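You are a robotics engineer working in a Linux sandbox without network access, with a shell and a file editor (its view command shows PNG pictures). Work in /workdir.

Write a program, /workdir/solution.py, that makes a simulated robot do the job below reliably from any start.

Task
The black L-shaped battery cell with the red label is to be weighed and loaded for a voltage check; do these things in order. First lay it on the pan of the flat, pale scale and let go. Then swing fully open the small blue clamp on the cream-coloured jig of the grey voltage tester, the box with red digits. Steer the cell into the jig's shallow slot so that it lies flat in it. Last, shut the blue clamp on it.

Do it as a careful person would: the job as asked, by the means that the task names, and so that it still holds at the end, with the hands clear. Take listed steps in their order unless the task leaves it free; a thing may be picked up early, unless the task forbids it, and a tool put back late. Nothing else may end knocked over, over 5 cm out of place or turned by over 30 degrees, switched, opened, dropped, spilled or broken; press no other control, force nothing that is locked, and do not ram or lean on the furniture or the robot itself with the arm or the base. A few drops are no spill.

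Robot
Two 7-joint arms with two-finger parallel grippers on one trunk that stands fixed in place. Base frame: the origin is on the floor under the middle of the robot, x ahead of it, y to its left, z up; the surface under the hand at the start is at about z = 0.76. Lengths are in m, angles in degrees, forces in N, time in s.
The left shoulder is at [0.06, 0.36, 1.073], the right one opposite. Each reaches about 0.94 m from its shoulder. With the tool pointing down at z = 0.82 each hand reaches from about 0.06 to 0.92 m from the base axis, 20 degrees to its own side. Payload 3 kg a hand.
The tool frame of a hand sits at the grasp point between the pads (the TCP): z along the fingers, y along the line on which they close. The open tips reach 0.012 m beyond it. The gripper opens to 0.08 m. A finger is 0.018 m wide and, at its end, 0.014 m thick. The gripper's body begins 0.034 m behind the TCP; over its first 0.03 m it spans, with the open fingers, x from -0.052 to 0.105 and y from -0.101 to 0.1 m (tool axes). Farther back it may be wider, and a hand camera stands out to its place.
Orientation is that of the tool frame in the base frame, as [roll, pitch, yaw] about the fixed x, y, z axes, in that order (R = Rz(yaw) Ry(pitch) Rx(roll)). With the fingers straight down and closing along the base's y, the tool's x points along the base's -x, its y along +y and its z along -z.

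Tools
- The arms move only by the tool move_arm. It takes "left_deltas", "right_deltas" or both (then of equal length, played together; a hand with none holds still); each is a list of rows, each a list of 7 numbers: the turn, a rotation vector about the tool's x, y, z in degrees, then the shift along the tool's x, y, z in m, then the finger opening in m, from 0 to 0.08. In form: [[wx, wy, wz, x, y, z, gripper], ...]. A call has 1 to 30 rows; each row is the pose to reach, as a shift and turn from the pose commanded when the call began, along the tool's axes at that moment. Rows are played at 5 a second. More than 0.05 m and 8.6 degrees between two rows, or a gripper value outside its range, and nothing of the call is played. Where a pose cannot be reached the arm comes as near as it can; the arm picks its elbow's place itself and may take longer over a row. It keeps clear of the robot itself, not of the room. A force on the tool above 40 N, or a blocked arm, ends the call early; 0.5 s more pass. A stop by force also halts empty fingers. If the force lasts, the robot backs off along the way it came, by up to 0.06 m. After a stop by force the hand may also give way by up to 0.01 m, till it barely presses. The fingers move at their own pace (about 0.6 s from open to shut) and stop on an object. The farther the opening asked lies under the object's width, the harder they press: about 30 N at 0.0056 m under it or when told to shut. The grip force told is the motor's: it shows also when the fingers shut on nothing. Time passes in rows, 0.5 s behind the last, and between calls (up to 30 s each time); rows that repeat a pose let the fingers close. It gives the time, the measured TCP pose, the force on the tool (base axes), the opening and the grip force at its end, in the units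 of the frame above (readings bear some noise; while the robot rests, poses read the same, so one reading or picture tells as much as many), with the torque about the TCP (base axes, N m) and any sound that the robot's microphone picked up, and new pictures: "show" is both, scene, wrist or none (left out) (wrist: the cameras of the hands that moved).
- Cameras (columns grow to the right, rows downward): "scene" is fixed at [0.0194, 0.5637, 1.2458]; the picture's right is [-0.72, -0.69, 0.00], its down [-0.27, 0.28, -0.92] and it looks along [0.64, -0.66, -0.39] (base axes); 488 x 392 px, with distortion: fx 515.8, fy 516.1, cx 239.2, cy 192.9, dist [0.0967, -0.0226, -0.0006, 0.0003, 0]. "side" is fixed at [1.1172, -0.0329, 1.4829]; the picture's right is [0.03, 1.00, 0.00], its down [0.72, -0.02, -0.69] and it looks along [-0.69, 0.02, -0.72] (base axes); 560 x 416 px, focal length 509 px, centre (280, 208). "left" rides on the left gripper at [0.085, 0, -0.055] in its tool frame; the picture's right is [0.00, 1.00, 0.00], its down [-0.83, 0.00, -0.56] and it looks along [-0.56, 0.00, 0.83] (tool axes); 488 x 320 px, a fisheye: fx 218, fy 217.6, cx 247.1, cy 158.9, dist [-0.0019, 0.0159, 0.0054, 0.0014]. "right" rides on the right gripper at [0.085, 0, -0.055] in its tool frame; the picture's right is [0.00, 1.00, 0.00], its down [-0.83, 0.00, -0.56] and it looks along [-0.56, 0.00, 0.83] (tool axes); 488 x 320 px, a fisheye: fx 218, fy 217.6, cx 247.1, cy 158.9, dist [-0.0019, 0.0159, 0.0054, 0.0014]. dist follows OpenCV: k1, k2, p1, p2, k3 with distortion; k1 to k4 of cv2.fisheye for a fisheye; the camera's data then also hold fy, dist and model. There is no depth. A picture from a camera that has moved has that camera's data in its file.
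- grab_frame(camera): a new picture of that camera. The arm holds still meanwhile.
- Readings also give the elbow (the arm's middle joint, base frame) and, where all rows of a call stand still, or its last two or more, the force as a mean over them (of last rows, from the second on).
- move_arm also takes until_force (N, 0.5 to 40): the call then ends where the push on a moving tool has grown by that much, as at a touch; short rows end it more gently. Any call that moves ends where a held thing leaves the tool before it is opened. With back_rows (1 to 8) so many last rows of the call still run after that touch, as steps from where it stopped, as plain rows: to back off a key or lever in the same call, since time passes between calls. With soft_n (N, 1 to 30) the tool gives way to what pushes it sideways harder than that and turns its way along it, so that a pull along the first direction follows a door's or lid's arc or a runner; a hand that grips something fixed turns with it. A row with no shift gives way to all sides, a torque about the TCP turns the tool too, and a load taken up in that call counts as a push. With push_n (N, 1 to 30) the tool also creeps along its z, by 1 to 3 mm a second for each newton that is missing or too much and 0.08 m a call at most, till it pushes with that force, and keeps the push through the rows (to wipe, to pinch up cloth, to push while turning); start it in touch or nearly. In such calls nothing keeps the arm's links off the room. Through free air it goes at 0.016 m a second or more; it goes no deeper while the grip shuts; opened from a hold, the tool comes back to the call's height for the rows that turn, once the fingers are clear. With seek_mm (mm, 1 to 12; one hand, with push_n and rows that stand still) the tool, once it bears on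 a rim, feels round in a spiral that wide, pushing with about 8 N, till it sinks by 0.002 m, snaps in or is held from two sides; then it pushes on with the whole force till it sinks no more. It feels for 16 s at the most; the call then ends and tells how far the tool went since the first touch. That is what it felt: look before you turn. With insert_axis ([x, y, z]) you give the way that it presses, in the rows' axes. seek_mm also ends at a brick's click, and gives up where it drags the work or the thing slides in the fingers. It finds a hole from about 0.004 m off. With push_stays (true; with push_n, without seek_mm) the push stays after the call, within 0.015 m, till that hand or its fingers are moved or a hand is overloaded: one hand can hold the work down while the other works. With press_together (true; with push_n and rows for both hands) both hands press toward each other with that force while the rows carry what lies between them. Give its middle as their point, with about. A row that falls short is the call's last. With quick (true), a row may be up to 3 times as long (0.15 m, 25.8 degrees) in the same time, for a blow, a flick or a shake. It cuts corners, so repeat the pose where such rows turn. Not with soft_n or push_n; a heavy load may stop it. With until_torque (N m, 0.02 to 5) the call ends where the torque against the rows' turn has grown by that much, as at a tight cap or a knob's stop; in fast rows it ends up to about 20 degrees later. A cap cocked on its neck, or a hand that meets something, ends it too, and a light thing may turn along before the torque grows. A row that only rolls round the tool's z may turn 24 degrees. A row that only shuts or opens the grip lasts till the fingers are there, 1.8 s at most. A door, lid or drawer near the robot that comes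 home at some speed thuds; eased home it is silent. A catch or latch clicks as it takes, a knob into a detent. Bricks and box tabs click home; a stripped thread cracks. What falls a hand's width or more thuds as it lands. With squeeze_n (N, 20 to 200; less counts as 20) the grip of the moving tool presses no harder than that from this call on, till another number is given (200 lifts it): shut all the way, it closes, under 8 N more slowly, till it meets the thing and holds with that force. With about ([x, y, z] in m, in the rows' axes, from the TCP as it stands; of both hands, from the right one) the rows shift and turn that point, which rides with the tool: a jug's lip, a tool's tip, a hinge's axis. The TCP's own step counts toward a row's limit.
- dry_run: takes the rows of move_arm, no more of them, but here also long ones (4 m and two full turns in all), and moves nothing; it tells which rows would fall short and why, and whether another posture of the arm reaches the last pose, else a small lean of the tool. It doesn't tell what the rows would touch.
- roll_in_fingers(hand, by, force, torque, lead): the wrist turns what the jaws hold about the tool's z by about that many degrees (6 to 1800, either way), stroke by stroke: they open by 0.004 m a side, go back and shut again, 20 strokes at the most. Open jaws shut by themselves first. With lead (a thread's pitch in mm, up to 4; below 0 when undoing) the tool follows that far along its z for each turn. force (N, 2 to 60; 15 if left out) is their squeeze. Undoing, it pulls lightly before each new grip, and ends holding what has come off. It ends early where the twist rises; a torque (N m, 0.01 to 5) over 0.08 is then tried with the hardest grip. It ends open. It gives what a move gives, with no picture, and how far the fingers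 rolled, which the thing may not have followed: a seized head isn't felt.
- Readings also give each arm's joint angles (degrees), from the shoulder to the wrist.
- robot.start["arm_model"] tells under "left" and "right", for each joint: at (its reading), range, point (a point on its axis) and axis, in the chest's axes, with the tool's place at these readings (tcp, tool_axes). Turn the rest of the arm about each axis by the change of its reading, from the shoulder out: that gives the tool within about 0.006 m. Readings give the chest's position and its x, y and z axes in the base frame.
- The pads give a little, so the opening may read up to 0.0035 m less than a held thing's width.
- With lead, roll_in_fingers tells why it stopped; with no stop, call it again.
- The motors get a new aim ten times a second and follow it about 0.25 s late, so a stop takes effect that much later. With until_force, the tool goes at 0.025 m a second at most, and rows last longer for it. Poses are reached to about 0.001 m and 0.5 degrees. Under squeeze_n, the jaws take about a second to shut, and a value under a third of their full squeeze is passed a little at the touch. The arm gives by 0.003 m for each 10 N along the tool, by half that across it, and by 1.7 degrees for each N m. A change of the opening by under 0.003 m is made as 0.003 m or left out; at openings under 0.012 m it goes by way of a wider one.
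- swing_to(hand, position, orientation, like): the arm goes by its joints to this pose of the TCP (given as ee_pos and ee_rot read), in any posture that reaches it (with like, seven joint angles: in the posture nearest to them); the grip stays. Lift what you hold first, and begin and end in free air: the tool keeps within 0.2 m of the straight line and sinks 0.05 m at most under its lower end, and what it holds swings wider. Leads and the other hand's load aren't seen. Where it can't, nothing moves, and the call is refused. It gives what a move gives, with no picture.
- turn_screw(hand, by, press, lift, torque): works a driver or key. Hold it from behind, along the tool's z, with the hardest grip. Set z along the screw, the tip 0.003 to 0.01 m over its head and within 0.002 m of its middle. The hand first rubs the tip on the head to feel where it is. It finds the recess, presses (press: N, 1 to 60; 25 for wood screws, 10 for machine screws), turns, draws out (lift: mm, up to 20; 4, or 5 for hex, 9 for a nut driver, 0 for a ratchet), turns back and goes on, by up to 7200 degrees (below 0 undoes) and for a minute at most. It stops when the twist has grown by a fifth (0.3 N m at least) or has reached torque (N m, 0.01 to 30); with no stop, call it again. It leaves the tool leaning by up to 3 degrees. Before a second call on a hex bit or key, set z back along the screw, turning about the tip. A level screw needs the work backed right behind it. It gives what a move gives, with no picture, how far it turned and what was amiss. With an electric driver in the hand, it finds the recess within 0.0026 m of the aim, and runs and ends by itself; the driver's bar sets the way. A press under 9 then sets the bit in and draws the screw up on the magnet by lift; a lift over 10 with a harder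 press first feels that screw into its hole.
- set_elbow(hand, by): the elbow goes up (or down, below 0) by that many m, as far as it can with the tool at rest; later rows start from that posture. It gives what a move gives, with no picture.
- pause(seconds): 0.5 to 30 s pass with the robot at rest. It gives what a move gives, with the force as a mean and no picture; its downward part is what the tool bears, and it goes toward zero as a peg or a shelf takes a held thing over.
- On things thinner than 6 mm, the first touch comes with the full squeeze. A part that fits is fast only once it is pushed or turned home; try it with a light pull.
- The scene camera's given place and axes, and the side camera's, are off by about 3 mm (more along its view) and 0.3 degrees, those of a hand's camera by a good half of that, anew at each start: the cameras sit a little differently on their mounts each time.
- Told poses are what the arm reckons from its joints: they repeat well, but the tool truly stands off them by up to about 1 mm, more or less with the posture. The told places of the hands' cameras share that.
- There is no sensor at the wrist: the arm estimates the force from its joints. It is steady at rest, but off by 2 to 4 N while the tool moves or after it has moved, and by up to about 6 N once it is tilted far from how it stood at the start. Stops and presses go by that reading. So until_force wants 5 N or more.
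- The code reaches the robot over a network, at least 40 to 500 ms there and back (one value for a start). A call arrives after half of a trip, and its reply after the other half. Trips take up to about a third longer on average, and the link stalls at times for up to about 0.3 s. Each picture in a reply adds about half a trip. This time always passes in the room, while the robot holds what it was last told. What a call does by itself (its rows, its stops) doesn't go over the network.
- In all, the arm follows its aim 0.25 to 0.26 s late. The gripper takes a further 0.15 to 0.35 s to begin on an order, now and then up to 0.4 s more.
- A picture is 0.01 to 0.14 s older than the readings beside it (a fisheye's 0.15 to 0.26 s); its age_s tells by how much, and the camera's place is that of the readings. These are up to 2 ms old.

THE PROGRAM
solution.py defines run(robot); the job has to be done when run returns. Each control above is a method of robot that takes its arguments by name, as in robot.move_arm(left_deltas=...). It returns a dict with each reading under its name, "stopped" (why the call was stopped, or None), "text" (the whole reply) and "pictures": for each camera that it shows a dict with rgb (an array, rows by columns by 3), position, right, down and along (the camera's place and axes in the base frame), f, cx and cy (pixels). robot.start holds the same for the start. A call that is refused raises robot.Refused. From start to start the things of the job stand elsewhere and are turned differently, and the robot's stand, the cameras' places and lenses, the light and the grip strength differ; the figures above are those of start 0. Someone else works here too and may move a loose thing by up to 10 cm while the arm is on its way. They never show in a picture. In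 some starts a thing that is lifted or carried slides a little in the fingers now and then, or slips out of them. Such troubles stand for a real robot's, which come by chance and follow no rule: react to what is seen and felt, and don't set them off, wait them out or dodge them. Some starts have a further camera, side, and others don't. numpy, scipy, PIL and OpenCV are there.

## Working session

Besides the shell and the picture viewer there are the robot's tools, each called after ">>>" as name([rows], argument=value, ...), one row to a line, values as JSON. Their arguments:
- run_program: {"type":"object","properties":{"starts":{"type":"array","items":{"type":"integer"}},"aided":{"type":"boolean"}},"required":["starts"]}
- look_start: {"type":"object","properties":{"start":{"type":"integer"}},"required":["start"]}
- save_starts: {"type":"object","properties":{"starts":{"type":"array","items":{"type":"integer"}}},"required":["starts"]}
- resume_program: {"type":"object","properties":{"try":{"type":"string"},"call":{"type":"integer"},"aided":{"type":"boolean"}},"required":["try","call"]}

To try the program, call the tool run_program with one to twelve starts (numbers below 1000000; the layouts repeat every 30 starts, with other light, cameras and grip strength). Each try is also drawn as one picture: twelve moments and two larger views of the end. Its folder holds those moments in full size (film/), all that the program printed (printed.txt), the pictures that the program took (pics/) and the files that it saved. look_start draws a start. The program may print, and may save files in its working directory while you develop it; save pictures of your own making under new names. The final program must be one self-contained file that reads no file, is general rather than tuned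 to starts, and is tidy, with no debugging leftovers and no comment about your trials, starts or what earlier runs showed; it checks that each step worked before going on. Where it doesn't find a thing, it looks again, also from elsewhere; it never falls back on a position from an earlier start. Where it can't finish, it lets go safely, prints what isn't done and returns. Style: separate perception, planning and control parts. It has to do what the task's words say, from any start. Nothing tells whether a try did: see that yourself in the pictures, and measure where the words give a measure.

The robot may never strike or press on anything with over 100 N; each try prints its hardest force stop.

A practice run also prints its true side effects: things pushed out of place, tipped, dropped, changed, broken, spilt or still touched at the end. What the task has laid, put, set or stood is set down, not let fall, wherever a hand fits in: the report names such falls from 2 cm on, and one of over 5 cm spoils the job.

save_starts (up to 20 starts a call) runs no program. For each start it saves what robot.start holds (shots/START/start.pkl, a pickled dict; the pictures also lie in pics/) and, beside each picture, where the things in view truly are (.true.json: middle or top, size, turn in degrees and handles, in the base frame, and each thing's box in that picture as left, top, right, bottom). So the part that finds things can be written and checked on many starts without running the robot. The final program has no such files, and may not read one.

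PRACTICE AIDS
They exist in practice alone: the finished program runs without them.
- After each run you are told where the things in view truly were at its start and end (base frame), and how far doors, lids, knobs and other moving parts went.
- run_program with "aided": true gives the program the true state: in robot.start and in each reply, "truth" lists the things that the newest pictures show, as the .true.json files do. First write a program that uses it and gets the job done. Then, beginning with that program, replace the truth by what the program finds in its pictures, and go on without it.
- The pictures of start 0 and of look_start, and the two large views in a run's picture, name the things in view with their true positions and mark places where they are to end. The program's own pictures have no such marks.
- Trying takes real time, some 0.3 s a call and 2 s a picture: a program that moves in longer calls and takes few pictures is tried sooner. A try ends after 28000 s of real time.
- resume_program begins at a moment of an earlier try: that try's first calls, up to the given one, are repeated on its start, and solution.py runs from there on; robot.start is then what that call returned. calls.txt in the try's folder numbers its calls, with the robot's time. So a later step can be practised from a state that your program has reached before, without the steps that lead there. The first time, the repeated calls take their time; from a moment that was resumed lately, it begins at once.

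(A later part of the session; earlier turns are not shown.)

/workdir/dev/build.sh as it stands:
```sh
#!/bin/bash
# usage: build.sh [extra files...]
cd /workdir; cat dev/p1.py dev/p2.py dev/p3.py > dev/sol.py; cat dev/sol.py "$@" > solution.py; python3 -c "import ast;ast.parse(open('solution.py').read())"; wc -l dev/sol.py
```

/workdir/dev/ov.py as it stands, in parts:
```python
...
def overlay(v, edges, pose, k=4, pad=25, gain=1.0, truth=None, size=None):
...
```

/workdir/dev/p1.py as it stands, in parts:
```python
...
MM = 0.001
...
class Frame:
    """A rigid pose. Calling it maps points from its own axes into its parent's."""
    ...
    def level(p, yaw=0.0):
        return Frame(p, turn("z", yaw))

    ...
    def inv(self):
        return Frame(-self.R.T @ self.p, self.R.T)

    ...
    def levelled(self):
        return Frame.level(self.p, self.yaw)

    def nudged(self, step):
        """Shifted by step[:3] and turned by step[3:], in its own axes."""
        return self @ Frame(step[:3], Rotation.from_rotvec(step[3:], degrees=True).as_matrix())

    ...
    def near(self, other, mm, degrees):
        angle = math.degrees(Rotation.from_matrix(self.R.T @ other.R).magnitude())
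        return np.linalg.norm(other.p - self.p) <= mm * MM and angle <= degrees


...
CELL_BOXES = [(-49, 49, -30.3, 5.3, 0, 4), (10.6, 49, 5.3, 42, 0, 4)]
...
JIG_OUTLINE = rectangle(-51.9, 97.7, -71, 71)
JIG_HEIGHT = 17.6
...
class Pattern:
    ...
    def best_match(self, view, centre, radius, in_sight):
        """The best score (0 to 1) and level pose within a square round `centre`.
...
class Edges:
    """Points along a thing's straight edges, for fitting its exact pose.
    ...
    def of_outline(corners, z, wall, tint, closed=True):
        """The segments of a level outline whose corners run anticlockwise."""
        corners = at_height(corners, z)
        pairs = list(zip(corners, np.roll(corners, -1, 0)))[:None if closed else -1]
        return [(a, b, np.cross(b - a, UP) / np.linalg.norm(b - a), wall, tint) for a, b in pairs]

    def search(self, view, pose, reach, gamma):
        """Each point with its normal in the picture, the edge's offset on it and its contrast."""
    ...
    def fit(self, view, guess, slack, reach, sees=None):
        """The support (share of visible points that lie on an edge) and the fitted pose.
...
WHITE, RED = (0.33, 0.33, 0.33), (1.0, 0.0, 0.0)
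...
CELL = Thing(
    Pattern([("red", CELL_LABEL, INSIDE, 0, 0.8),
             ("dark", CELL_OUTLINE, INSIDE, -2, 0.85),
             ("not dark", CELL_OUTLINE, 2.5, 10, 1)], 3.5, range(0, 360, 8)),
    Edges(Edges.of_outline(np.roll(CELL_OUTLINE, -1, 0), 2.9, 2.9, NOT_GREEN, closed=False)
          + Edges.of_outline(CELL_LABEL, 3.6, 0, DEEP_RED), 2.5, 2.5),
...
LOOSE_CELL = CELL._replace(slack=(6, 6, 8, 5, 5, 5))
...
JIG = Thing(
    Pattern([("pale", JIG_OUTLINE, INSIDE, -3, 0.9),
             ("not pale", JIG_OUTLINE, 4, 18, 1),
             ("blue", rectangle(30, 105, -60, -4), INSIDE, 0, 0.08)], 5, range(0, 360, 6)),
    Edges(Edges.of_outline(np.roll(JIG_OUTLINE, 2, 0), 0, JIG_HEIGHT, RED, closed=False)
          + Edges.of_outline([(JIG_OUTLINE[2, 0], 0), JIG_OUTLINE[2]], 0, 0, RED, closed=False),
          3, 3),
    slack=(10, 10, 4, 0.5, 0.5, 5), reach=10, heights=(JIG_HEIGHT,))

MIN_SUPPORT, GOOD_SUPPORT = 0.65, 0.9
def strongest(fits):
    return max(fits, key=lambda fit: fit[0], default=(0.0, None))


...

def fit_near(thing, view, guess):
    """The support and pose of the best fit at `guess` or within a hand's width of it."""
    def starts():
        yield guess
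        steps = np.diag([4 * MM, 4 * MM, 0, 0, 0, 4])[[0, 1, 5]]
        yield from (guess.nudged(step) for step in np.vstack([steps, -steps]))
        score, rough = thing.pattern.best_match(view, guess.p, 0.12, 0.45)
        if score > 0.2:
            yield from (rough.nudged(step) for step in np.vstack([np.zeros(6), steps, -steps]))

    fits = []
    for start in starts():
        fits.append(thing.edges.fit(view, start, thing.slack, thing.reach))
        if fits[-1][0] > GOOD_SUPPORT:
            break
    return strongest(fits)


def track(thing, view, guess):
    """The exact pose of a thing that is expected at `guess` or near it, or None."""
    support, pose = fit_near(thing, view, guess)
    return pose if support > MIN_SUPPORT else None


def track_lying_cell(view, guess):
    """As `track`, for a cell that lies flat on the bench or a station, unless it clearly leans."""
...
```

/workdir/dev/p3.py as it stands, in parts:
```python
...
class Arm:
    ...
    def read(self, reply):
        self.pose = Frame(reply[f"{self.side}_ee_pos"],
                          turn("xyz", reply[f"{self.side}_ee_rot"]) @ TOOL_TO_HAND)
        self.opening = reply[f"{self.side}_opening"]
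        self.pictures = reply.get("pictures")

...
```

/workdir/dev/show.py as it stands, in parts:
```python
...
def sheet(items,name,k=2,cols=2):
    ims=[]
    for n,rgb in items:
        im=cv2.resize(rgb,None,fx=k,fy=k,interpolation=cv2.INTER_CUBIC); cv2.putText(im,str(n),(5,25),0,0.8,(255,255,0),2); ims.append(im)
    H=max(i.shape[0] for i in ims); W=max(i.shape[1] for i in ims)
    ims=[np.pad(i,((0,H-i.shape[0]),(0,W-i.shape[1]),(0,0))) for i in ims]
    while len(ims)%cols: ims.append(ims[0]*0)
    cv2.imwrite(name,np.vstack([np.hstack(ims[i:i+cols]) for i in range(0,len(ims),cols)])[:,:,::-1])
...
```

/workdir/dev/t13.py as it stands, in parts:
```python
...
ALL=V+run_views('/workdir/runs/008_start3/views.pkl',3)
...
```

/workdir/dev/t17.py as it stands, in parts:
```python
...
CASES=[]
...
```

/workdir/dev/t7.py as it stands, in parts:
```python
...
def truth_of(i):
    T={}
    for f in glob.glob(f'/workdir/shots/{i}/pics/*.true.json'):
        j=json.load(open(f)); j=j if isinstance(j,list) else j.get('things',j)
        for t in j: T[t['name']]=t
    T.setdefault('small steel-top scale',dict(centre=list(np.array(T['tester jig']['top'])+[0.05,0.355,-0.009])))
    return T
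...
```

```bash
cd /workdir/dev; python3 - <<'EOF'
s=open('p1.py').read()
old=s[s.index('def fit_near'):s.index('def track(')]
new='''def fit_round(thing, view, guess):
    """The support and pose of the best of the fits begun at a guess and close round it."""
    steps = np.diag([3 * MM, 3 * MM, 0, 0, 0, 4])[[0, 1, 5]]
    return strongest(thing.edges.fit(view, guess.nudged(step), thing.slack, thing.reach)
                     for step in [np.zeros(6), *steps, *-steps])


def fit_near(thing, view, guess):
    """The support and pose of the best fit within a hand's width of a guess."""
    best = fit_round(thing, view, guess)
    if best[0] < GOOD_SUPPORT:
        score, rough = thing.pattern.best_match(view, guess.p, 0.12, 0.45)
        if score > 0.2:
            best = strongest([best, fit_round(thing, view, rough)])
    return strongest([best, fit_round(thing, view, best[1])])


'''
s=s.replace(old,new)
open('p1.py','w').write(s)
EOF
cat > t18.py <<'EOF'
from t17 import *
rng=np.random.default_rng(0); R={}; t0=time.time()
for i,n,v,t,held in CASES:
    th=LOOSE_CELL if held else CELL
    if not held and (i+len(n))%3: continue
    ps=[]
    for rep in range(3):
        g=t.nudged(np.r_[rng.normal(0,3,2)*MM,0,0,0,rng.normal(0,3)])
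        ps.append(track(th,v,g) if held else track_lying_cell(v,g))
    if not all(p and p.near(ps[0],1,1.5) for p in ps): print(i,n,*[(p and err(t,p)) for p in ps],[p and round(th.edges.fit(v,p,th.slack,1)[0],2) for p in ps])
    if n=='hover' or (n[0]=='c' and held and t.p[1]<0):
        v.blinds.append((ps[0],CELL_BOXES)); J=Frame.level(t.p*0+truth_of(i)['tester jig']['top']); j=track(JIG,v,J); v.blinds.pop()
        R.setdefault('rel',[]).append(np.r_[((j.levelled().inv()@ps[0]).p-(J.inv()@t).p)*1000]); print('   ',i,n,R['rel'][-1])
print(np.mean(R['rel'],0),np.std(R['rel'],0),time.time()-t0)
EOF
python3 t18.py
```

```text
    1 hover [-0.69 -0.08 -0.21]
    2 hover [-1.17 -0.55 -0.08]
4 Bover [-0.1  1.1  0.6 -0.2  0.  -0.1] [-0.1  1.1  0.6 -0.2  0.  -0.1] [-7.2  1.3  1.8  0.3 -2.5  0.3] [1.0, 1.0, 0.82]
    4 hover [-0.74 -0.75 -0.08]
5 hover [ 2.9 -0.6  1.9  1.1 -3.7  1.3] [-0.5 -1.2 -0.9 -0.3  0.3  0.2] [-0.5 -1.2 -0.9 -0.3  0.3  0.1] [0.82, 0.96, 0.96]
    5 hover [-0.51 -3.88  3.17]
7 Bover [-0.2 -0.6  1.6  1.1 -4.   0.9] [-0.8 -1.  -0.8 -0.   0.3  0.1] [-0.8 -1.  -0.8 -0.   0.3  0.1] [0.86, 0.99, 0.99]
    7 hover [-0.24 -0.57 -0.01]
7 seated [ 1.2 -0.2 -0.   0.1 -0.4  0.2] None [ 1.2 -0.2 -0.   0.1 -0.4  0.2] [0.89, None, 0.89]
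8 Bover [ 0.8  1.1  0.8  1.  -2.9  0.8] [ 0.3  0.7 -1.  -0.2  0.4  0. ] [ 0.3  0.7 -1.  -0.2  0.4  0. ] [0.89, 0.98, 0.98]
    8 hover [-0.38 -0.69 -0.05]
8 seated [ 2.1  0.4  0.3 -0.1 -3.8 -0.4] [ 2.   0.1 -1.5 -0.7 -1.1 -1. ] [ 1.8  0.1 -1.4 -0.7 -1.  -1. ] [0.87, 0.94, 0.94]
    9 hover [-0.78  0.32 -1.85]
    16 hover [-0.85 -0.76 -0.01]
    18 hover [-0.93 -0.59  0.86]
23 Blifted [ 0.9 -0.7 -0.6  0.   0.2  0.2] [ 0.9 -0.7 -0.6  0.   0.2  0.2] [-1.8 -0.6 -0.1  0.1 -0.6  0.5] [0.91, 0.92, 0.77]
    23 hover [-1.   -0.59  0.01]
    3 c124l [-0.05  4.37  1.21]
    3 c125l [-0.08  4.4   0.25]
    3 c127l [-0.24  0.4   0.91]
    3 c129l [-0.84 -0.66  0.09]
    3 c131l [-0.71 -0.66  0.25]
    3 c133l [-0.95 -0.18  0.83]
    3 c135l [-0.67 -0.02  0.5 ]
    3 c149l [-0.09  4.54  1.12]
    3 c150l [-0.33  0.2   0.74]
    3 c151l [-0.36  0.23  0.67]
    3 c153l [-0.41 -0.15  0.78]
[-0.57  0.21  0.43] [0.33 1.92 0.89] 123.21714663505554
```

```bash
cd /workdir/dev; cat > t14.py <<'EOF'
from t17 import *; from ov import overlay; from show import sheet
items=[]
for i,n,v,t,held in CASES:
    if (i,n) not in[(3,'c125l'),(5,'hover')]: continue
    su,p=fit_near(LOOSE_CELL,v,t); print('cell',su,err(t,p))
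    items.append((f'{i} {n} {su:.2f}',overlay(v,CELL.edges,p,size=700,gain=1.2)))
    v.blinds.append((p,CELL_BOXES)); J=Frame.level(truth_of(i)['tester jig']['top'])
    su,j=fit_near(JIG,v,J); print('jig',su,err(J,j)); s0,j0=JIG.edges.fit(v,J,JIG.slack,10); print('jig0',s0,err(J,j0))
    items.append((f'{i} {n} {su:.2f}',overlay(v,JIG.edges,j,size=900)))
sheet(items[:8],'../v/a.png',1,2)
EOF
python3 t14.py | cut -c1-330
```

```text
cell 0.9636363636363636 [-0.5 -1.2 -0.9 -0.3  0.3  0.1]
jig 1.0 [-0.1  1.  -1.3  0.   0.1 -0.1]
jig0 1.0 [-0.1  1.  -1.3  0.   0.1 -0.1]
cell 0.990909090909091 [-0.8 -0.7  0.2  0.2 -0.6 -0.2]
jig 0.9807692307692307 [-0.6 -3.6 -0.   0.2 -0.1  0.1]
jig0 0.9716981132075472 [-0.3  0.9  0.5 -0.   0.2  0.1]
```

View /workdir/v/a.png

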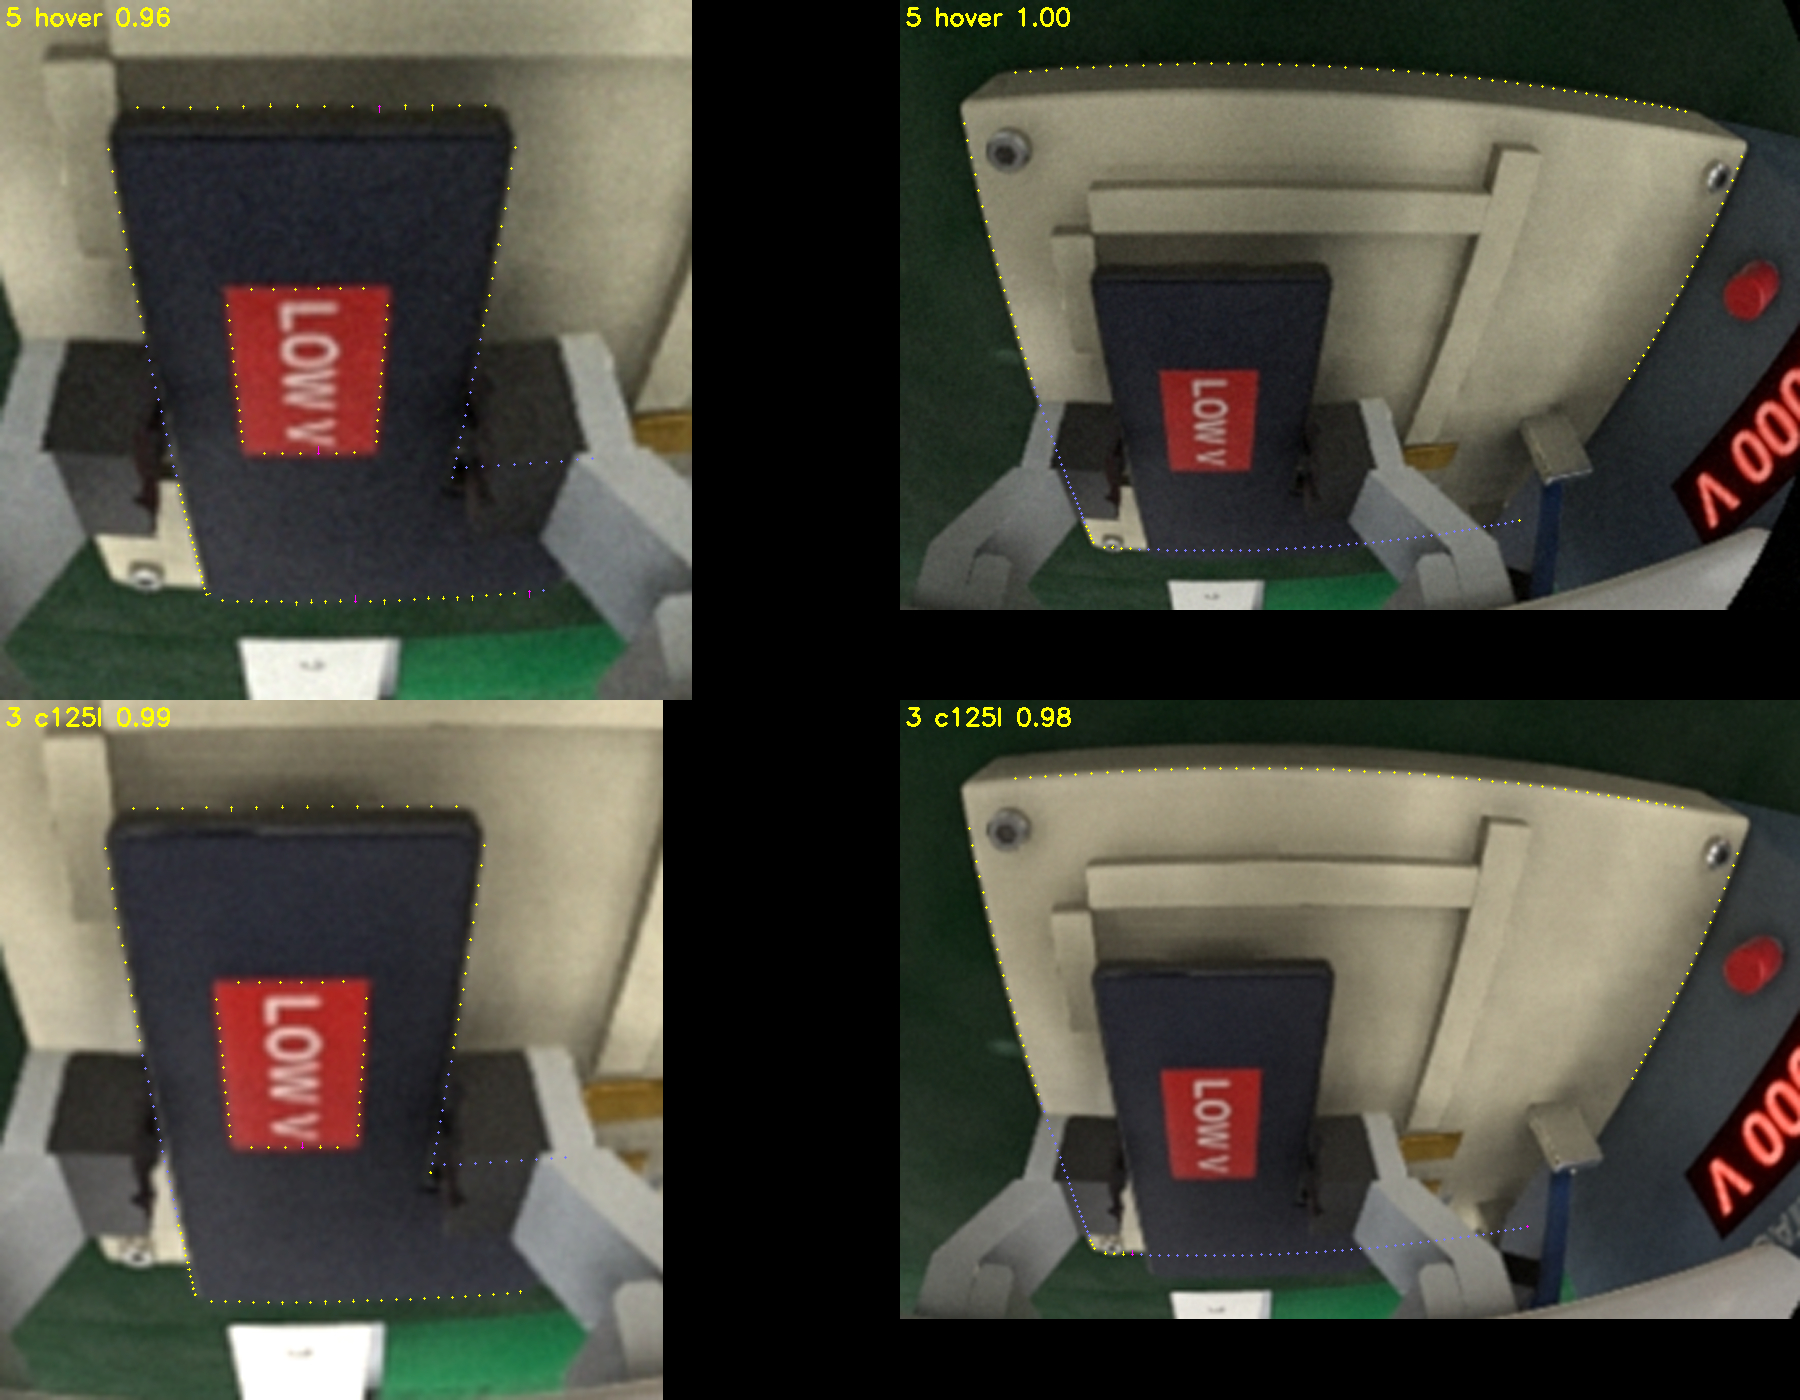

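```bash
cd /workdir/dev; python3 - <<'EOF'
s=open('p1.py').read()
s=s.replace('''    Edges(Edges.of_outline(np.roll(JIG_OUTLINE, 2, 0), 0, JIG_HEIGHT, RED, closed=False)
          + Edges.of_outline([(JIG_OUTLINE[2, 0], 0), JIG_OUTLINE[2]], 0, 0, RED, closed=False),
          3, 3),
''','''    Edges(Edges.of_outline(np.roll(JIG_OUTLINE, 2, 0), 0, JIG_HEIGHT, RED, closed=False)
          + Edges.of_outline([(JIG_OUTLINE[2, 0], 0), *np.roll(JIG_OUTLINE, 2, 0)], 0, 0, RED,
                             closed=False), 4, 3),
''')
open('p1.py','w').write(s)
EOF
cat > t19.py <<'EOF'
from t17 import *
rng=np.random.default_rng(0); R={}; t0=time.time()
for i,n,v,T in ALL:
    J=Frame.level(truth_of(i)['tester jig']['top'])
    if np.hypot(*(v.hand.p-J.p)[:2])>0.1 or v.hand.p[2]>0.95: continue
    if v.opening<0.04 and v.opening>0.03:
        c=track(LOOSE_CELL,v,cellT(T))
        if c: v.blinds.append((c,CELL_BOXES))
    fs=[fit_near(JIG,v,J.nudged(np.r_[rng.normal(0,3,2)*MM,0,0,0,rng.normal(0,1)])) for rep in range(2)]
    if not fs[0][1].near(fs[1][1],0.5,0.5) or abs(err(J,fs[0][1])).max()>2.5: print(i,n,[(round(s,2),err(J,p)) for s,p in fs])
    R.setdefault(n if n[0]!='c' else 'x',[]).append(np.r_[err(J,fs[0][1]),fs[0][0]])
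for k,a in R.items():
    a=np.array(a); print('  ',k,len(a),'mean',a.mean(0)[:6],'std',a.std(0)[:6],'sup %.2f min %.2f'%(a[:,6].mean(),a[:,6].min()))
EOF
python3 t19.py
```

```text
   jig0 11 mean [-0.08 -0.17 -0.03 -0.05 -0.09 -0.06] std [0.51 0.51 0.79 0.07 0.16 0.12] sup 1.00 min 1.00
   jigmid 11 mean [-0.16 -0.37 -0.18 -0.07 -0.02 -0.05] std [0.59 0.56 0.33 0.06 0.15 0.14] sup 1.00 min 1.00
   jigopen 11 mean [-0.15 -0.42 -0.23 -0.06 -0.01 -0.06] std [0.61 0.64 0.42 0.06 0.14 0.14] sup 1.00 min 1.00
   Bover 11 mean [ 0.03  0.43 -0.55 -0.33 -0.29  0.06] std [0.82 0.63 0.66 0.19 0.18 0.12] sup 0.98 min 0.97
   hover 11 mean [ 0.3   0.7  -0.71 -0.31 -0.25  0.1 ] std [0.68 0.57 0.68 0.13 0.19 0.06] sup 0.98 min 0.94
   seated 11 mean [ 0.46  0.65 -0.93 -0.14 -0.12  0.06] std [0.57 0.63 0.38 0.13 0.23 0.09] sup 0.97 min 0.80
   jup 11 mean [ 0.14  0.91 -0.79  0.06 -0.06  0.01] std [0.6  0.65 0.61 0.14 0.1  0.11] sup 0.93 min 0.86
   loaded 11 mean [-0.15 -0.09  0.31 -0.06 -0.15 -0.04] std [0.46 0.56 0.86 0.05 0.17 0.14] sup 1.00 min 1.00
   done 11 mean [-0.33 -0.33 -0.31 -0.05 -0.04 -0.05] std [0.67 0.53 0.65 0.05 0.14 0.14] sup 1.00 min 1.00
   x 19 mean [-0.51  0.61  0.44 -0.19 -0.06  0.08] std [0.13 0.7  0.19 0.18 0.14 0.07] sup 0.99 min 0.94
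```

```bash
cd /workdir; dev/build.sh dev/dbg.py
```

```text
1007 dev/sol.py
```

>>> run_program(starts=[3,7,9,16], aided=true)

```text
start 3: the program ran to its end; ended at 339 s after 152 calls; force stops 0; side effects: none; picture: runs/009_start3/film.png
truly, at the start (base frame, m): red-flagged battery cell middle [0.533, 0.166, 0.762], turned 102.0 degrees; small steel-top scale pan top [0.718, 0.225, 0.778], turned -90.0 degrees; blue tester clamp middle [0.698, -0.161, 0.796], turned to -0.0 degrees (shut 0.0, open 62.0); tester jig top [0.65, -0.13, 0.778], turned -90.0 degrees; gauge zero key middle [0.62, 0.05, 0.921], slid to -0.0 (shut 0.0, open 0.002); orange gauge lifter middle [0.638, 0.075, 0.828], slid to -0.0 (shut 0.0, open 0.02); small steel-top scale tare button middle [0.614, 0.17, 0.779], slid to -0.0 (shut 0.0, open 0.002); cell tabs middle [0.49, 0.188, 0.762], turned to -0.0 degrees (shut 0.0, open 20.0); small steel-top scale middle [0.7, 0.225, 0.769], turned -90.0 degrees; thickness gauge middle [0.675, 0.05, 0.855], turned -90.0 degrees; tester power switch middle [0.737, -0.078, 0.801], turned to 22.0 degrees (shut -22.0, open 22.0); battery cell middle [0.524, -0.523, 0.862], turned -89.0 degrees; battery cell middle [0.425, -0.525, 0.862], turned -88.0 degrees; cell tabs middle [0.562, -0.553, 0.863], turned to 17.4 degrees (shut 0.0, open 20.0); cell tabs middle [0.463, -0.555, 0.863], turned to 17.4 degrees (shut 0.0, open 20.0); battery cell middle [0.326, -0.528, 0.862], turned -89.0 degrees
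truly, at the end (base frame, m): red-flagged battery cell middle [0.65, -0.13, 0.78], turned -90.0 degrees; small steel-top scale pan top [0.718, 0.225, 0.778], turned -90.0 degrees; blue tester clamp middle [0.698, -0.161, 0.796], turned to 0.8 degrees (shut 0.0, open 62.0); tester jig top [0.65, -0.13, 0.778], turned -90.0 degrees; battery cell middle [0.425, -0.525, 0.862], turned -88.0 degrees; battery cell middle [0.326, -0.528, 0.862], turned -89.0 degrees; cell tabs middle [0.364, -0.557, 0.863], turned to 17.4 degrees (shut 0.0, open 20.0); cell tabs middle [0.463, -0.555, 0.863], turned to 17.4 degrees (shut 0.0, open 20.0); cell tray middle [0.426, -0.587, 0.861], turned -89.0 degrees; cell tray middle [0.426, -0.587, 0.852], turned -89.0 degrees; battery cell middle [0.524, -0.523, 0.862], turned -89.0 degrees; cell tray middle [0.426, -0.587, 0.842], turned -89.0 degrees; cell tray middle [0.426, -0.587, 0.833], turned -89.0 degrees; cell tray middle [0.426, -0.587, 0.823], turned -89.0 degrees; cell tabs middle [0.562, -0.553, 0.863], turned to 17.4 degrees (shut 0.0, open 20.0); cell tray middle [0.426, -0.587, 0.814], turned -89.0 degrees
truly, parts that move: blue tester clamp turns from 0 (shut) to 62 (open) degrees: -0 at the start, -0 to 62 on the way, 0.8 at the end; gauge zero key slides from 0 (shut) to 2 (open) mm: -0 at the start, -0 to -0 on the way, -0 at the end; orange gauge lifter slides from 0 (shut) to 20 (open) mm: -0 at the start, -0 to -0 on the way, -0 at the end; small steel-top scale tare button slides from 0 (shut) to 2 (open) mm: -0 at the start, -0 to -0 on the way, -0 at the end; cell tabs turns from 0 (shut) to 20 (open) degrees: -0 at the start, -0 to -0 on the way, -0 at the end; tester power switch turns from -22 (shut) to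 22 (open) degrees: 22 at the start, 22 to 22 on the way, 22 at the end; cell tabs turns from 0 (shut) to 20 (open) degrees: 17.4 at the start, 17.4 to 17.4 on the way, 17.4 at the end; cell tabs turns from 0 (shut) to 20 (open) degrees: 17.4 at the start, 17.4 to 17.4 on the way, 17.4 at the end
Done: find the cell, the scale and the jig
Done: lay the cell on the scale
Done: open the clamp
Done: lay the cell in the slot
Done: shut the clamp on the cell

start 7: the program ran to its end; ended at 245 s after 128 calls; force stops 0; side effects: none; picture: runs/009_start7/film.png
truly, at the start (base frame, m): red-flagged battery cell middle [0.411, 0.039, 0.762], turned 57.0 degrees; small steel-top scale pan top [0.768, 0.275, 0.778], turned -90.0 degrees; blue tester clamp middle [0.748, -0.111, 0.796], turned to -0.0 degrees (shut 0.0, open 62.0); tester jig top [0.7, -0.08, 0.778], turned -90.0 degrees; gauge zero key middle [0.67, 0.1, 0.921], slid to -0.0 (shut 0.0, open 0.002); battery cell middle [0.574, -0.473, 0.862], turned -89.0 degrees; battery cell middle [0.475, -0.475, 0.862], turned -88.0 degrees; cell tabs middle [0.612, -0.503, 0.863], turned to 17.4 degrees (shut 0.0, open 20.0); cell tabs middle [0.513, -0.505, 0.863], turned to 17.4 degrees (shut 0.0, open 20.0); orange gauge lifter middle [0.688, 0.125, 0.828], slid to -0.0 (shut 0.0, open 0.02); small steel-top scale tare button middle [0.664, 0.22, 0.779], slid to -0.0 (shut 0.0, open 0.002); cell tray middle [0.476, -0.537, 0.861], turned -89.0 degrees; cell tabs middle [0.414, -0.507, 0.863], turned to 17.4 degrees (shut 0.0, open 20.0); cell tray middle [0.476, -0.537, 0.852], turned -89.0 degrees; battery cell middle [0.376, -0.478, 0.862], turned -89.0 degrees; cell tray middle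 [0.476, -0.537, 0.842], turned -89.0 degrees
truly, at the end (base frame, m): red-flagged battery cell middle [0.701, -0.079, 0.78], turned -90.0 degrees; small steel-top scale pan top [0.768, 0.275, 0.778], turned -90.0 degrees; blue tester clamp middle [0.748, -0.111, 0.796], turned to 0.8 degrees (shut 0.0, open 62.0); tester jig top [0.7, -0.08, 0.778], turned -90.0 degrees; battery cell middle [0.376, -0.478, 0.862], turned -89.0 degrees; cell tabs middle [0.414, -0.507, 0.863], turned to 17.4 degrees (shut 0.0, open 20.0); battery cell middle [0.475, -0.475, 0.862], turned -88.0 degrees; cell tray middle [0.476, -0.537, 0.861], turned -89.0 degrees; cell tabs middle [0.513, -0.505, 0.863], turned to 17.4 degrees (shut 0.0, open 20.0); cell tray middle [0.476, -0.537, 0.852], turned -89.0 degrees; battery cell middle [0.379, -0.601, 0.862], turned -89.0 degrees; cell tray middle [0.476, -0.537, 0.842], turned -89.0 degrees; cell tray middle [0.476, -0.537, 0.833], turned -89.0 degrees; cell tabs middle [0.417, -0.631, 0.863], turned to 12.7 degrees (shut 0.0, open 20.0); cell tray middle [0.476, -0.537, 0.823], turned -89.0 degrees; battery cell middle [0.574, -0.473, 0.862], turned -89.0 degrees
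truly, parts that move: blue tester clamp turns from 0 (shut) to 62 (open) degrees: -0 at the start, -0 to 62 on the way, 0.8 at the end; gauge zero key slides from 0 (shut) to 2 (open) mm: -0 at the start, -0 to -0 on the way, -0 at the end; cell tabs turns from 0 (shut) to 20 (open) degrees: 17.4 at the start, 17.4 to 17.4 on the way, 17.4 at the end; cell tabs turns from 0 (shut) to 20 (open) degrees: 17.4 at the start, 17.4 to 17.4 on the way, 17.4 at the end; orange gauge lifter slides from 0 (shut) to 20 (open) mm: -0 at the start, -0 to -0 on the way, -0 at the end; small steel-top scale tare button slides from 0 (shut) to 2 (open) mm: -0 at the start, -0 to -0 on the way, -0 at the end; cell tabs turns from 0 (shut) to 20 (open) degrees: 17.4 at the start, 17.4 to 17.4 on the way, 17.4 at the end; cell tabs turns from 0 (shut) to 20 (open) degrees: -0 at the start, -0 to -0 on the way, -0 at the end
Done: find the cell, the scale and the jig
Done: lay the cell on the scale
Done: open the clamp
Done: lay the cell in the slot
Done: shut the clamp on the cell

start 9: the program ran to its end; ended at 215 s after 114 calls; force stops 0; side effects: none; picture: runs/009_start9/film.png
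truly, at the start (base frame, m): red-flagged battery cell middle [0.516, -0.132, 0.762], turned -169.0 degrees; small steel-top scale pan top [0.718, 0.225, 0.778], turned -90.0 degrees; blue tester clamp middle [0.698, -0.161, 0.796], turned to -0.0 degrees (shut 0.0, open 62.0); tester jig top [0.65, -0.13, 0.778], turned -90.0 degrees; gauge zero key middle [0.62, 0.05, 0.921], slid to -0.0 (shut 0.0, open 0.002); orange gauge lifter middle [0.638, 0.075, 0.828], slid to -0.0 (shut 0.0, open 0.02); small steel-top scale tare button middle [0.614, 0.17, 0.779], slid to -0.0 (shut 0.0, open 0.002); thickness gauge middle [0.675, 0.05, 0.855], turned -90.0 degrees; small steel-top scale middle [0.7, 0.225, 0.769], turned -90.0 degrees; battery cell middle [0.524, -0.523, 0.862], turned -89.0 degrees; cell tabs middle [0.562, -0.553, 0.863], turned to 17.4 degrees (shut 0.0, open 20.0); cell tabs middle [0.463, -0.555, 0.863], turned to 17.4 degrees (shut 0.0, open 20.0); cell tabs middle [0.493, -0.175, 0.762], turned to -0.0 degrees (shut 0.0, open 20.0); red air valve middle [0.944, -0.18, 0.953], turned to 0.0 degrees (shut 0.0, open 90.0); battery cell middle [0.425, -0.525, 0.862], turned -88.0 degrees; tester power switch middle [0.737, -0.078, 0.801], turned to 22.0 degrees (shut -22.0, open 22.0)
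truly, at the end (base frame, m): red-flagged battery cell middle [0.651, -0.13, 0.78], turned -90.0 degrees; small steel-top scale pan top [0.718, 0.225, 0.778], turned -90.0 degrees; blue tester clamp middle [0.698, -0.161, 0.796], turned to 0.8 degrees (shut 0.0, open 62.0); tester jig top [0.65, -0.13, 0.778], turned -90.0 degrees; battery cell middle [0.425, -0.525, 0.862], turned -88.0 degrees; battery cell middle [0.326, -0.528, 0.862], turned -89.0 degrees; cell tabs middle [0.364, -0.557, 0.863], turned to 17.4 degrees (shut 0.0, open 20.0); cell tabs middle [0.463, -0.555, 0.863], turned to 17.4 degrees (shut 0.0, open 20.0); cell tray middle [0.426, -0.587, 0.861], turned -89.0 degrees; cell tray middle [0.426, -0.587, 0.852], turned -89.0 degrees; battery cell middle [0.524, -0.523, 0.862], turned -89.0 degrees; cell tray middle [0.426, -0.587, 0.842], turned -89.0 degrees; cell tray middle [0.426, -0.587, 0.833], turned -89.0 degrees; cell tray middle [0.426, -0.587, 0.823], turned -89.0 degrees; cell tabs middle [0.562, -0.553, 0.863], turned to 17.4 degrees (shut 0.0, open 20.0); cell tray middle [0.426, -0.587, 0.814], turned -89.0 degrees
truly, parts that move: blue tester clamp turns from 0 (shut) to 62 (open) degrees: -0 at the start, -0 to 62 on the way, 0.8 at the end; gauge zero key slides from 0 (shut) to 2 (open) mm: -0 at the start, -0 to -0 on the way, -0 at the end; orange gauge lifter slides from 0 (shut) to 20 (open) mm: -0 at the start, -0 to -0 on the way, -0 at the end; small steel-top scale tare button slides from 0 (shut) to 2 (open) mm: -0 at the start, -0 to -0 on the way, -0 at the end; cell tabs turns from 0 (shut) to 20 (open) degrees: 17.4 at the start, 17.4 to 17.4 on the way, 17.4 at the end; cell tabs turns from 0 (shut) to 20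 (open) degrees: 17.4 at the start, 17.4 to 17.4 on the way, 17.4 at the end; cell tabs turns from 0 (shut) to 20 (open) degrees: -0 at the start, -0 to -0 on the way, -0 at the end; red air valve turns from 0 (shut) to 90 (open) degrees: 0 at the start, 0 to 0 on the way, 0 at the end
Done: find the cell, the scale and the jig
Done: lay the cell on the scale
Done: open the clamp
Done: lay the cell in the slot
Done: shut the clamp on the cell

start 16: the program ran to its end; ended at 203 s after 92 calls; force stops 0; side effects: none; picture: runs/009_start16/film.png
truly, at the start (base frame, m): red-flagged battery cell middle [0.484, -0.168, 0.762], turned 129.0 degrees; small steel-top scale pan top [0.718, 0.225, 0.778], turned -90.0 degrees; blue tester clamp middle [0.698, -0.161, 0.796], turned to -0.0 degrees (shut 0.0, open 62.0); tester jig top [0.65, -0.13, 0.778], turned -90.0 degrees; gauge zero key middle [0.62, 0.05, 0.921], slid to -0.0 (shut 0.0, open 0.002); orange gauge lifter middle [0.638, 0.075, 0.828], slid to -0.0 (shut 0.0, open 0.02); battery cell middle [0.524, -0.523, 0.862], turned -89.0 degrees; cell tabs middle [0.562, -0.553, 0.863], turned to 17.4 degrees (shut 0.0, open 20.0); small steel-top scale tare button middle [0.614, 0.17, 0.779], slid to -0.0 (shut 0.0, open 0.002); thickness gauge middle [0.675, 0.05, 0.855], turned -90.0 degrees; cell tabs middle [0.463, -0.555, 0.863], turned to 17.4 degrees (shut 0.0, open 20.0); battery cell middle [0.425, -0.525, 0.862], turned -88.0 degrees; battery cell middle [0.666, -0.515, 0.767], turned -88.0 degrees; cell tabs middle [0.436, -0.168, 0.762], turned to -0.0 degrees (shut 0.0, open 20.0); small steel-top scale middle [0.7, 0.225, 0.769], turned -90.0 degrees; tester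 power switch middle [0.737, -0.078, 0.801], turned to 22.0 degrees (shut -22.0, open 22.0)
truly, at the end (base frame, m): red-flagged battery cell middle [0.65, -0.129, 0.78], turned -90.0 degrees; small steel-top scale pan top [0.718, 0.225, 0.778], turned -90.0 degrees; blue tester clamp middle [0.698, -0.161, 0.796], turned to 0.8 degrees (shut 0.0, open 62.0); tester jig top [0.65, -0.13, 0.778], turned -90.0 degrees; battery cell middle [0.425, -0.525, 0.862], turned -88.0 degrees; battery cell middle [0.326, -0.528, 0.862], turned -89.0 degrees; cell tabs middle [0.364, -0.557, 0.863], turned to 17.4 degrees (shut 0.0, open 20.0); cell tabs middle [0.463, -0.555, 0.863], turned to 17.4 degrees (shut 0.0, open 20.0); cell tray middle [0.426, -0.587, 0.861], turned -89.0 degrees; cell tray middle [0.426, -0.587, 0.852], turned -89.0 degrees; battery cell middle [0.524, -0.523, 0.862], turned -89.0 degrees; cell tray middle [0.426, -0.587, 0.842], turned -89.0 degrees; cell tray middle [0.426, -0.587, 0.833], turned -89.0 degrees; cell tray middle [0.426, -0.587, 0.823], turned -89.0 degrees; cell tabs middle [0.562, -0.553, 0.863], turned to 17.4 degrees (shut 0.0, open 20.0); cell tray middle [0.426, -0.587, 0.814], turned -89.0 degrees
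truly, parts that move: blue tester clamp turns from 0 (shut) to 62 (open) degrees: -0 at the start, -0 to 62 on the way, 0.8 at the end; gauge zero key slides from 0 (shut) to 2 (open) mm: -0 at the start, -0 to -0 on the way, -0 at the end; orange gauge lifter slides from 0 (shut) to 20 (open) mm: -0 at the start, -0 to -0 on the way, -0 at the end; cell tabs turns from 0 (shut) to 20 (open) degrees: 17.4 at the start, 17.4 to 17.4 on the way, 17.4 at the end; small steel-top scale tare button slides from 0 (shut) to 2 (open) mm: -0 at the start, -0 to -0 on the way, -0 at the end; cell tabs turns from 0 (shut) to 20 (open) degrees: 17.4 at the start, 17.4 to 17.4 on the way, 17.4 at the end; cell tabs turns from 0 (shut) to 20 (open) degrees: -0 at the start, -0 to -0 on the way, -0 at the end; tester power switch turns from -22 (shut) to 22 (open) degrees: 22 at the start, 22 to 22 on the way, 22 at the end
Done: find the cell, the scale and the jig
Done: lay the cell on the scale
Done: open the clamp
Done: lay the cell in the slot
Done: shut the clamp on the cell
```

```bash
cd /workdir; cat > dev/summ.py <<'EOF'
import sys,re,glob
for d in sys.argv[1:]:
    L=open(d+'/log.txt').read().split('\n'); out=[]; looks=0; qmax=0
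    for l in L:
        m=re.match(r'< (\w+) .*-> (\S+)',l) or re.match(r'< (\w+) -> (\S+)',l)
        if 'held thing' in l: out.append('SLIP')
        if 'F passed' in l: out.append('FORCE!')
        if re.search(r"\['",l): out.append('<'+l[l.index("['"):][:70]+'>')
        if l.startswith('> line_up'): looks=0
        if ' look ' in l: looks+=1
        if l.startswith('> '):
            k=l[2:]
            if k in('survey','give_back','put_aside','find_cell_again'): out.append({'survey':'SURVEY','give_back':'giveback','put_aside':'aside','find_cell_again':'refind'}[k])
        if not m: continue
        k,v=m.groups()
        if k=='choose_grip': out.append('g'+v)
        elif k=='pick': out.append('pick+' if v=='True' else 'pick-')
        elif k=='lower': out.append('low'+(v[:4] if v!='None' else 'NONE'))
        elif k=='line_up': out.append(f'line{looks}'+('' if v=='True' else '-'))
        elif k=='measure_clamp': out.append('cl'+v)
        elif k in('lies_on_pan','lies_in_slot'): out.append(k[8:]+('+' if v=='True' else '-'))
        elif k=='grip_suits_slot' and v!='True': out.append('unsuit')
        elif v=='None' and k in('track','track_lying_cell','find','measure_mount'): out.append('NO:'+' '.join(l.split()[1:3])[:16])
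    print(d.split('/')[-1],' '.join(out))
EOF
python3 dev/summ.py runs/009_*
```

```text
009_start16 SURVEY g0 pick+ low0.76 pan+ cl2.0 cl61.0 g0 pick+ line2 low1.25 slot+ cl61.0 <['heard: click']> cl3.0
009_start3 SURVEY g3 pick- g1 SLIP giveback pick- refind g1 SLIP giveback pick- refind g1 pick+ unsuit aside low0.24 g0 pick+ low0.65 pan+ cl2.0 cl61.0 g0 pick+ line6 low1.11 slot+ cl61.0 <['heard: click']> cl2.0
009_start7 SURVEY g0 pick+ low1.67 pan+ cl3.0 cl62.0 g0 pick+ SLIP giveback refind g1 pick+ unsuit aside SLIP low9.85 g0 pick+ line2 low0.73 slot+ cl62.0 <['heard: click']> cl3.0
009_start9 SURVEY g0 pick+ low0.73 pan+ cl2.0 cl61.0 g0 pick- g2 pick+ unsuit aside low0.39 g0 pick+ line2 low0.63 slot+ cl61.0 <['heard: click']> cl2.0
```

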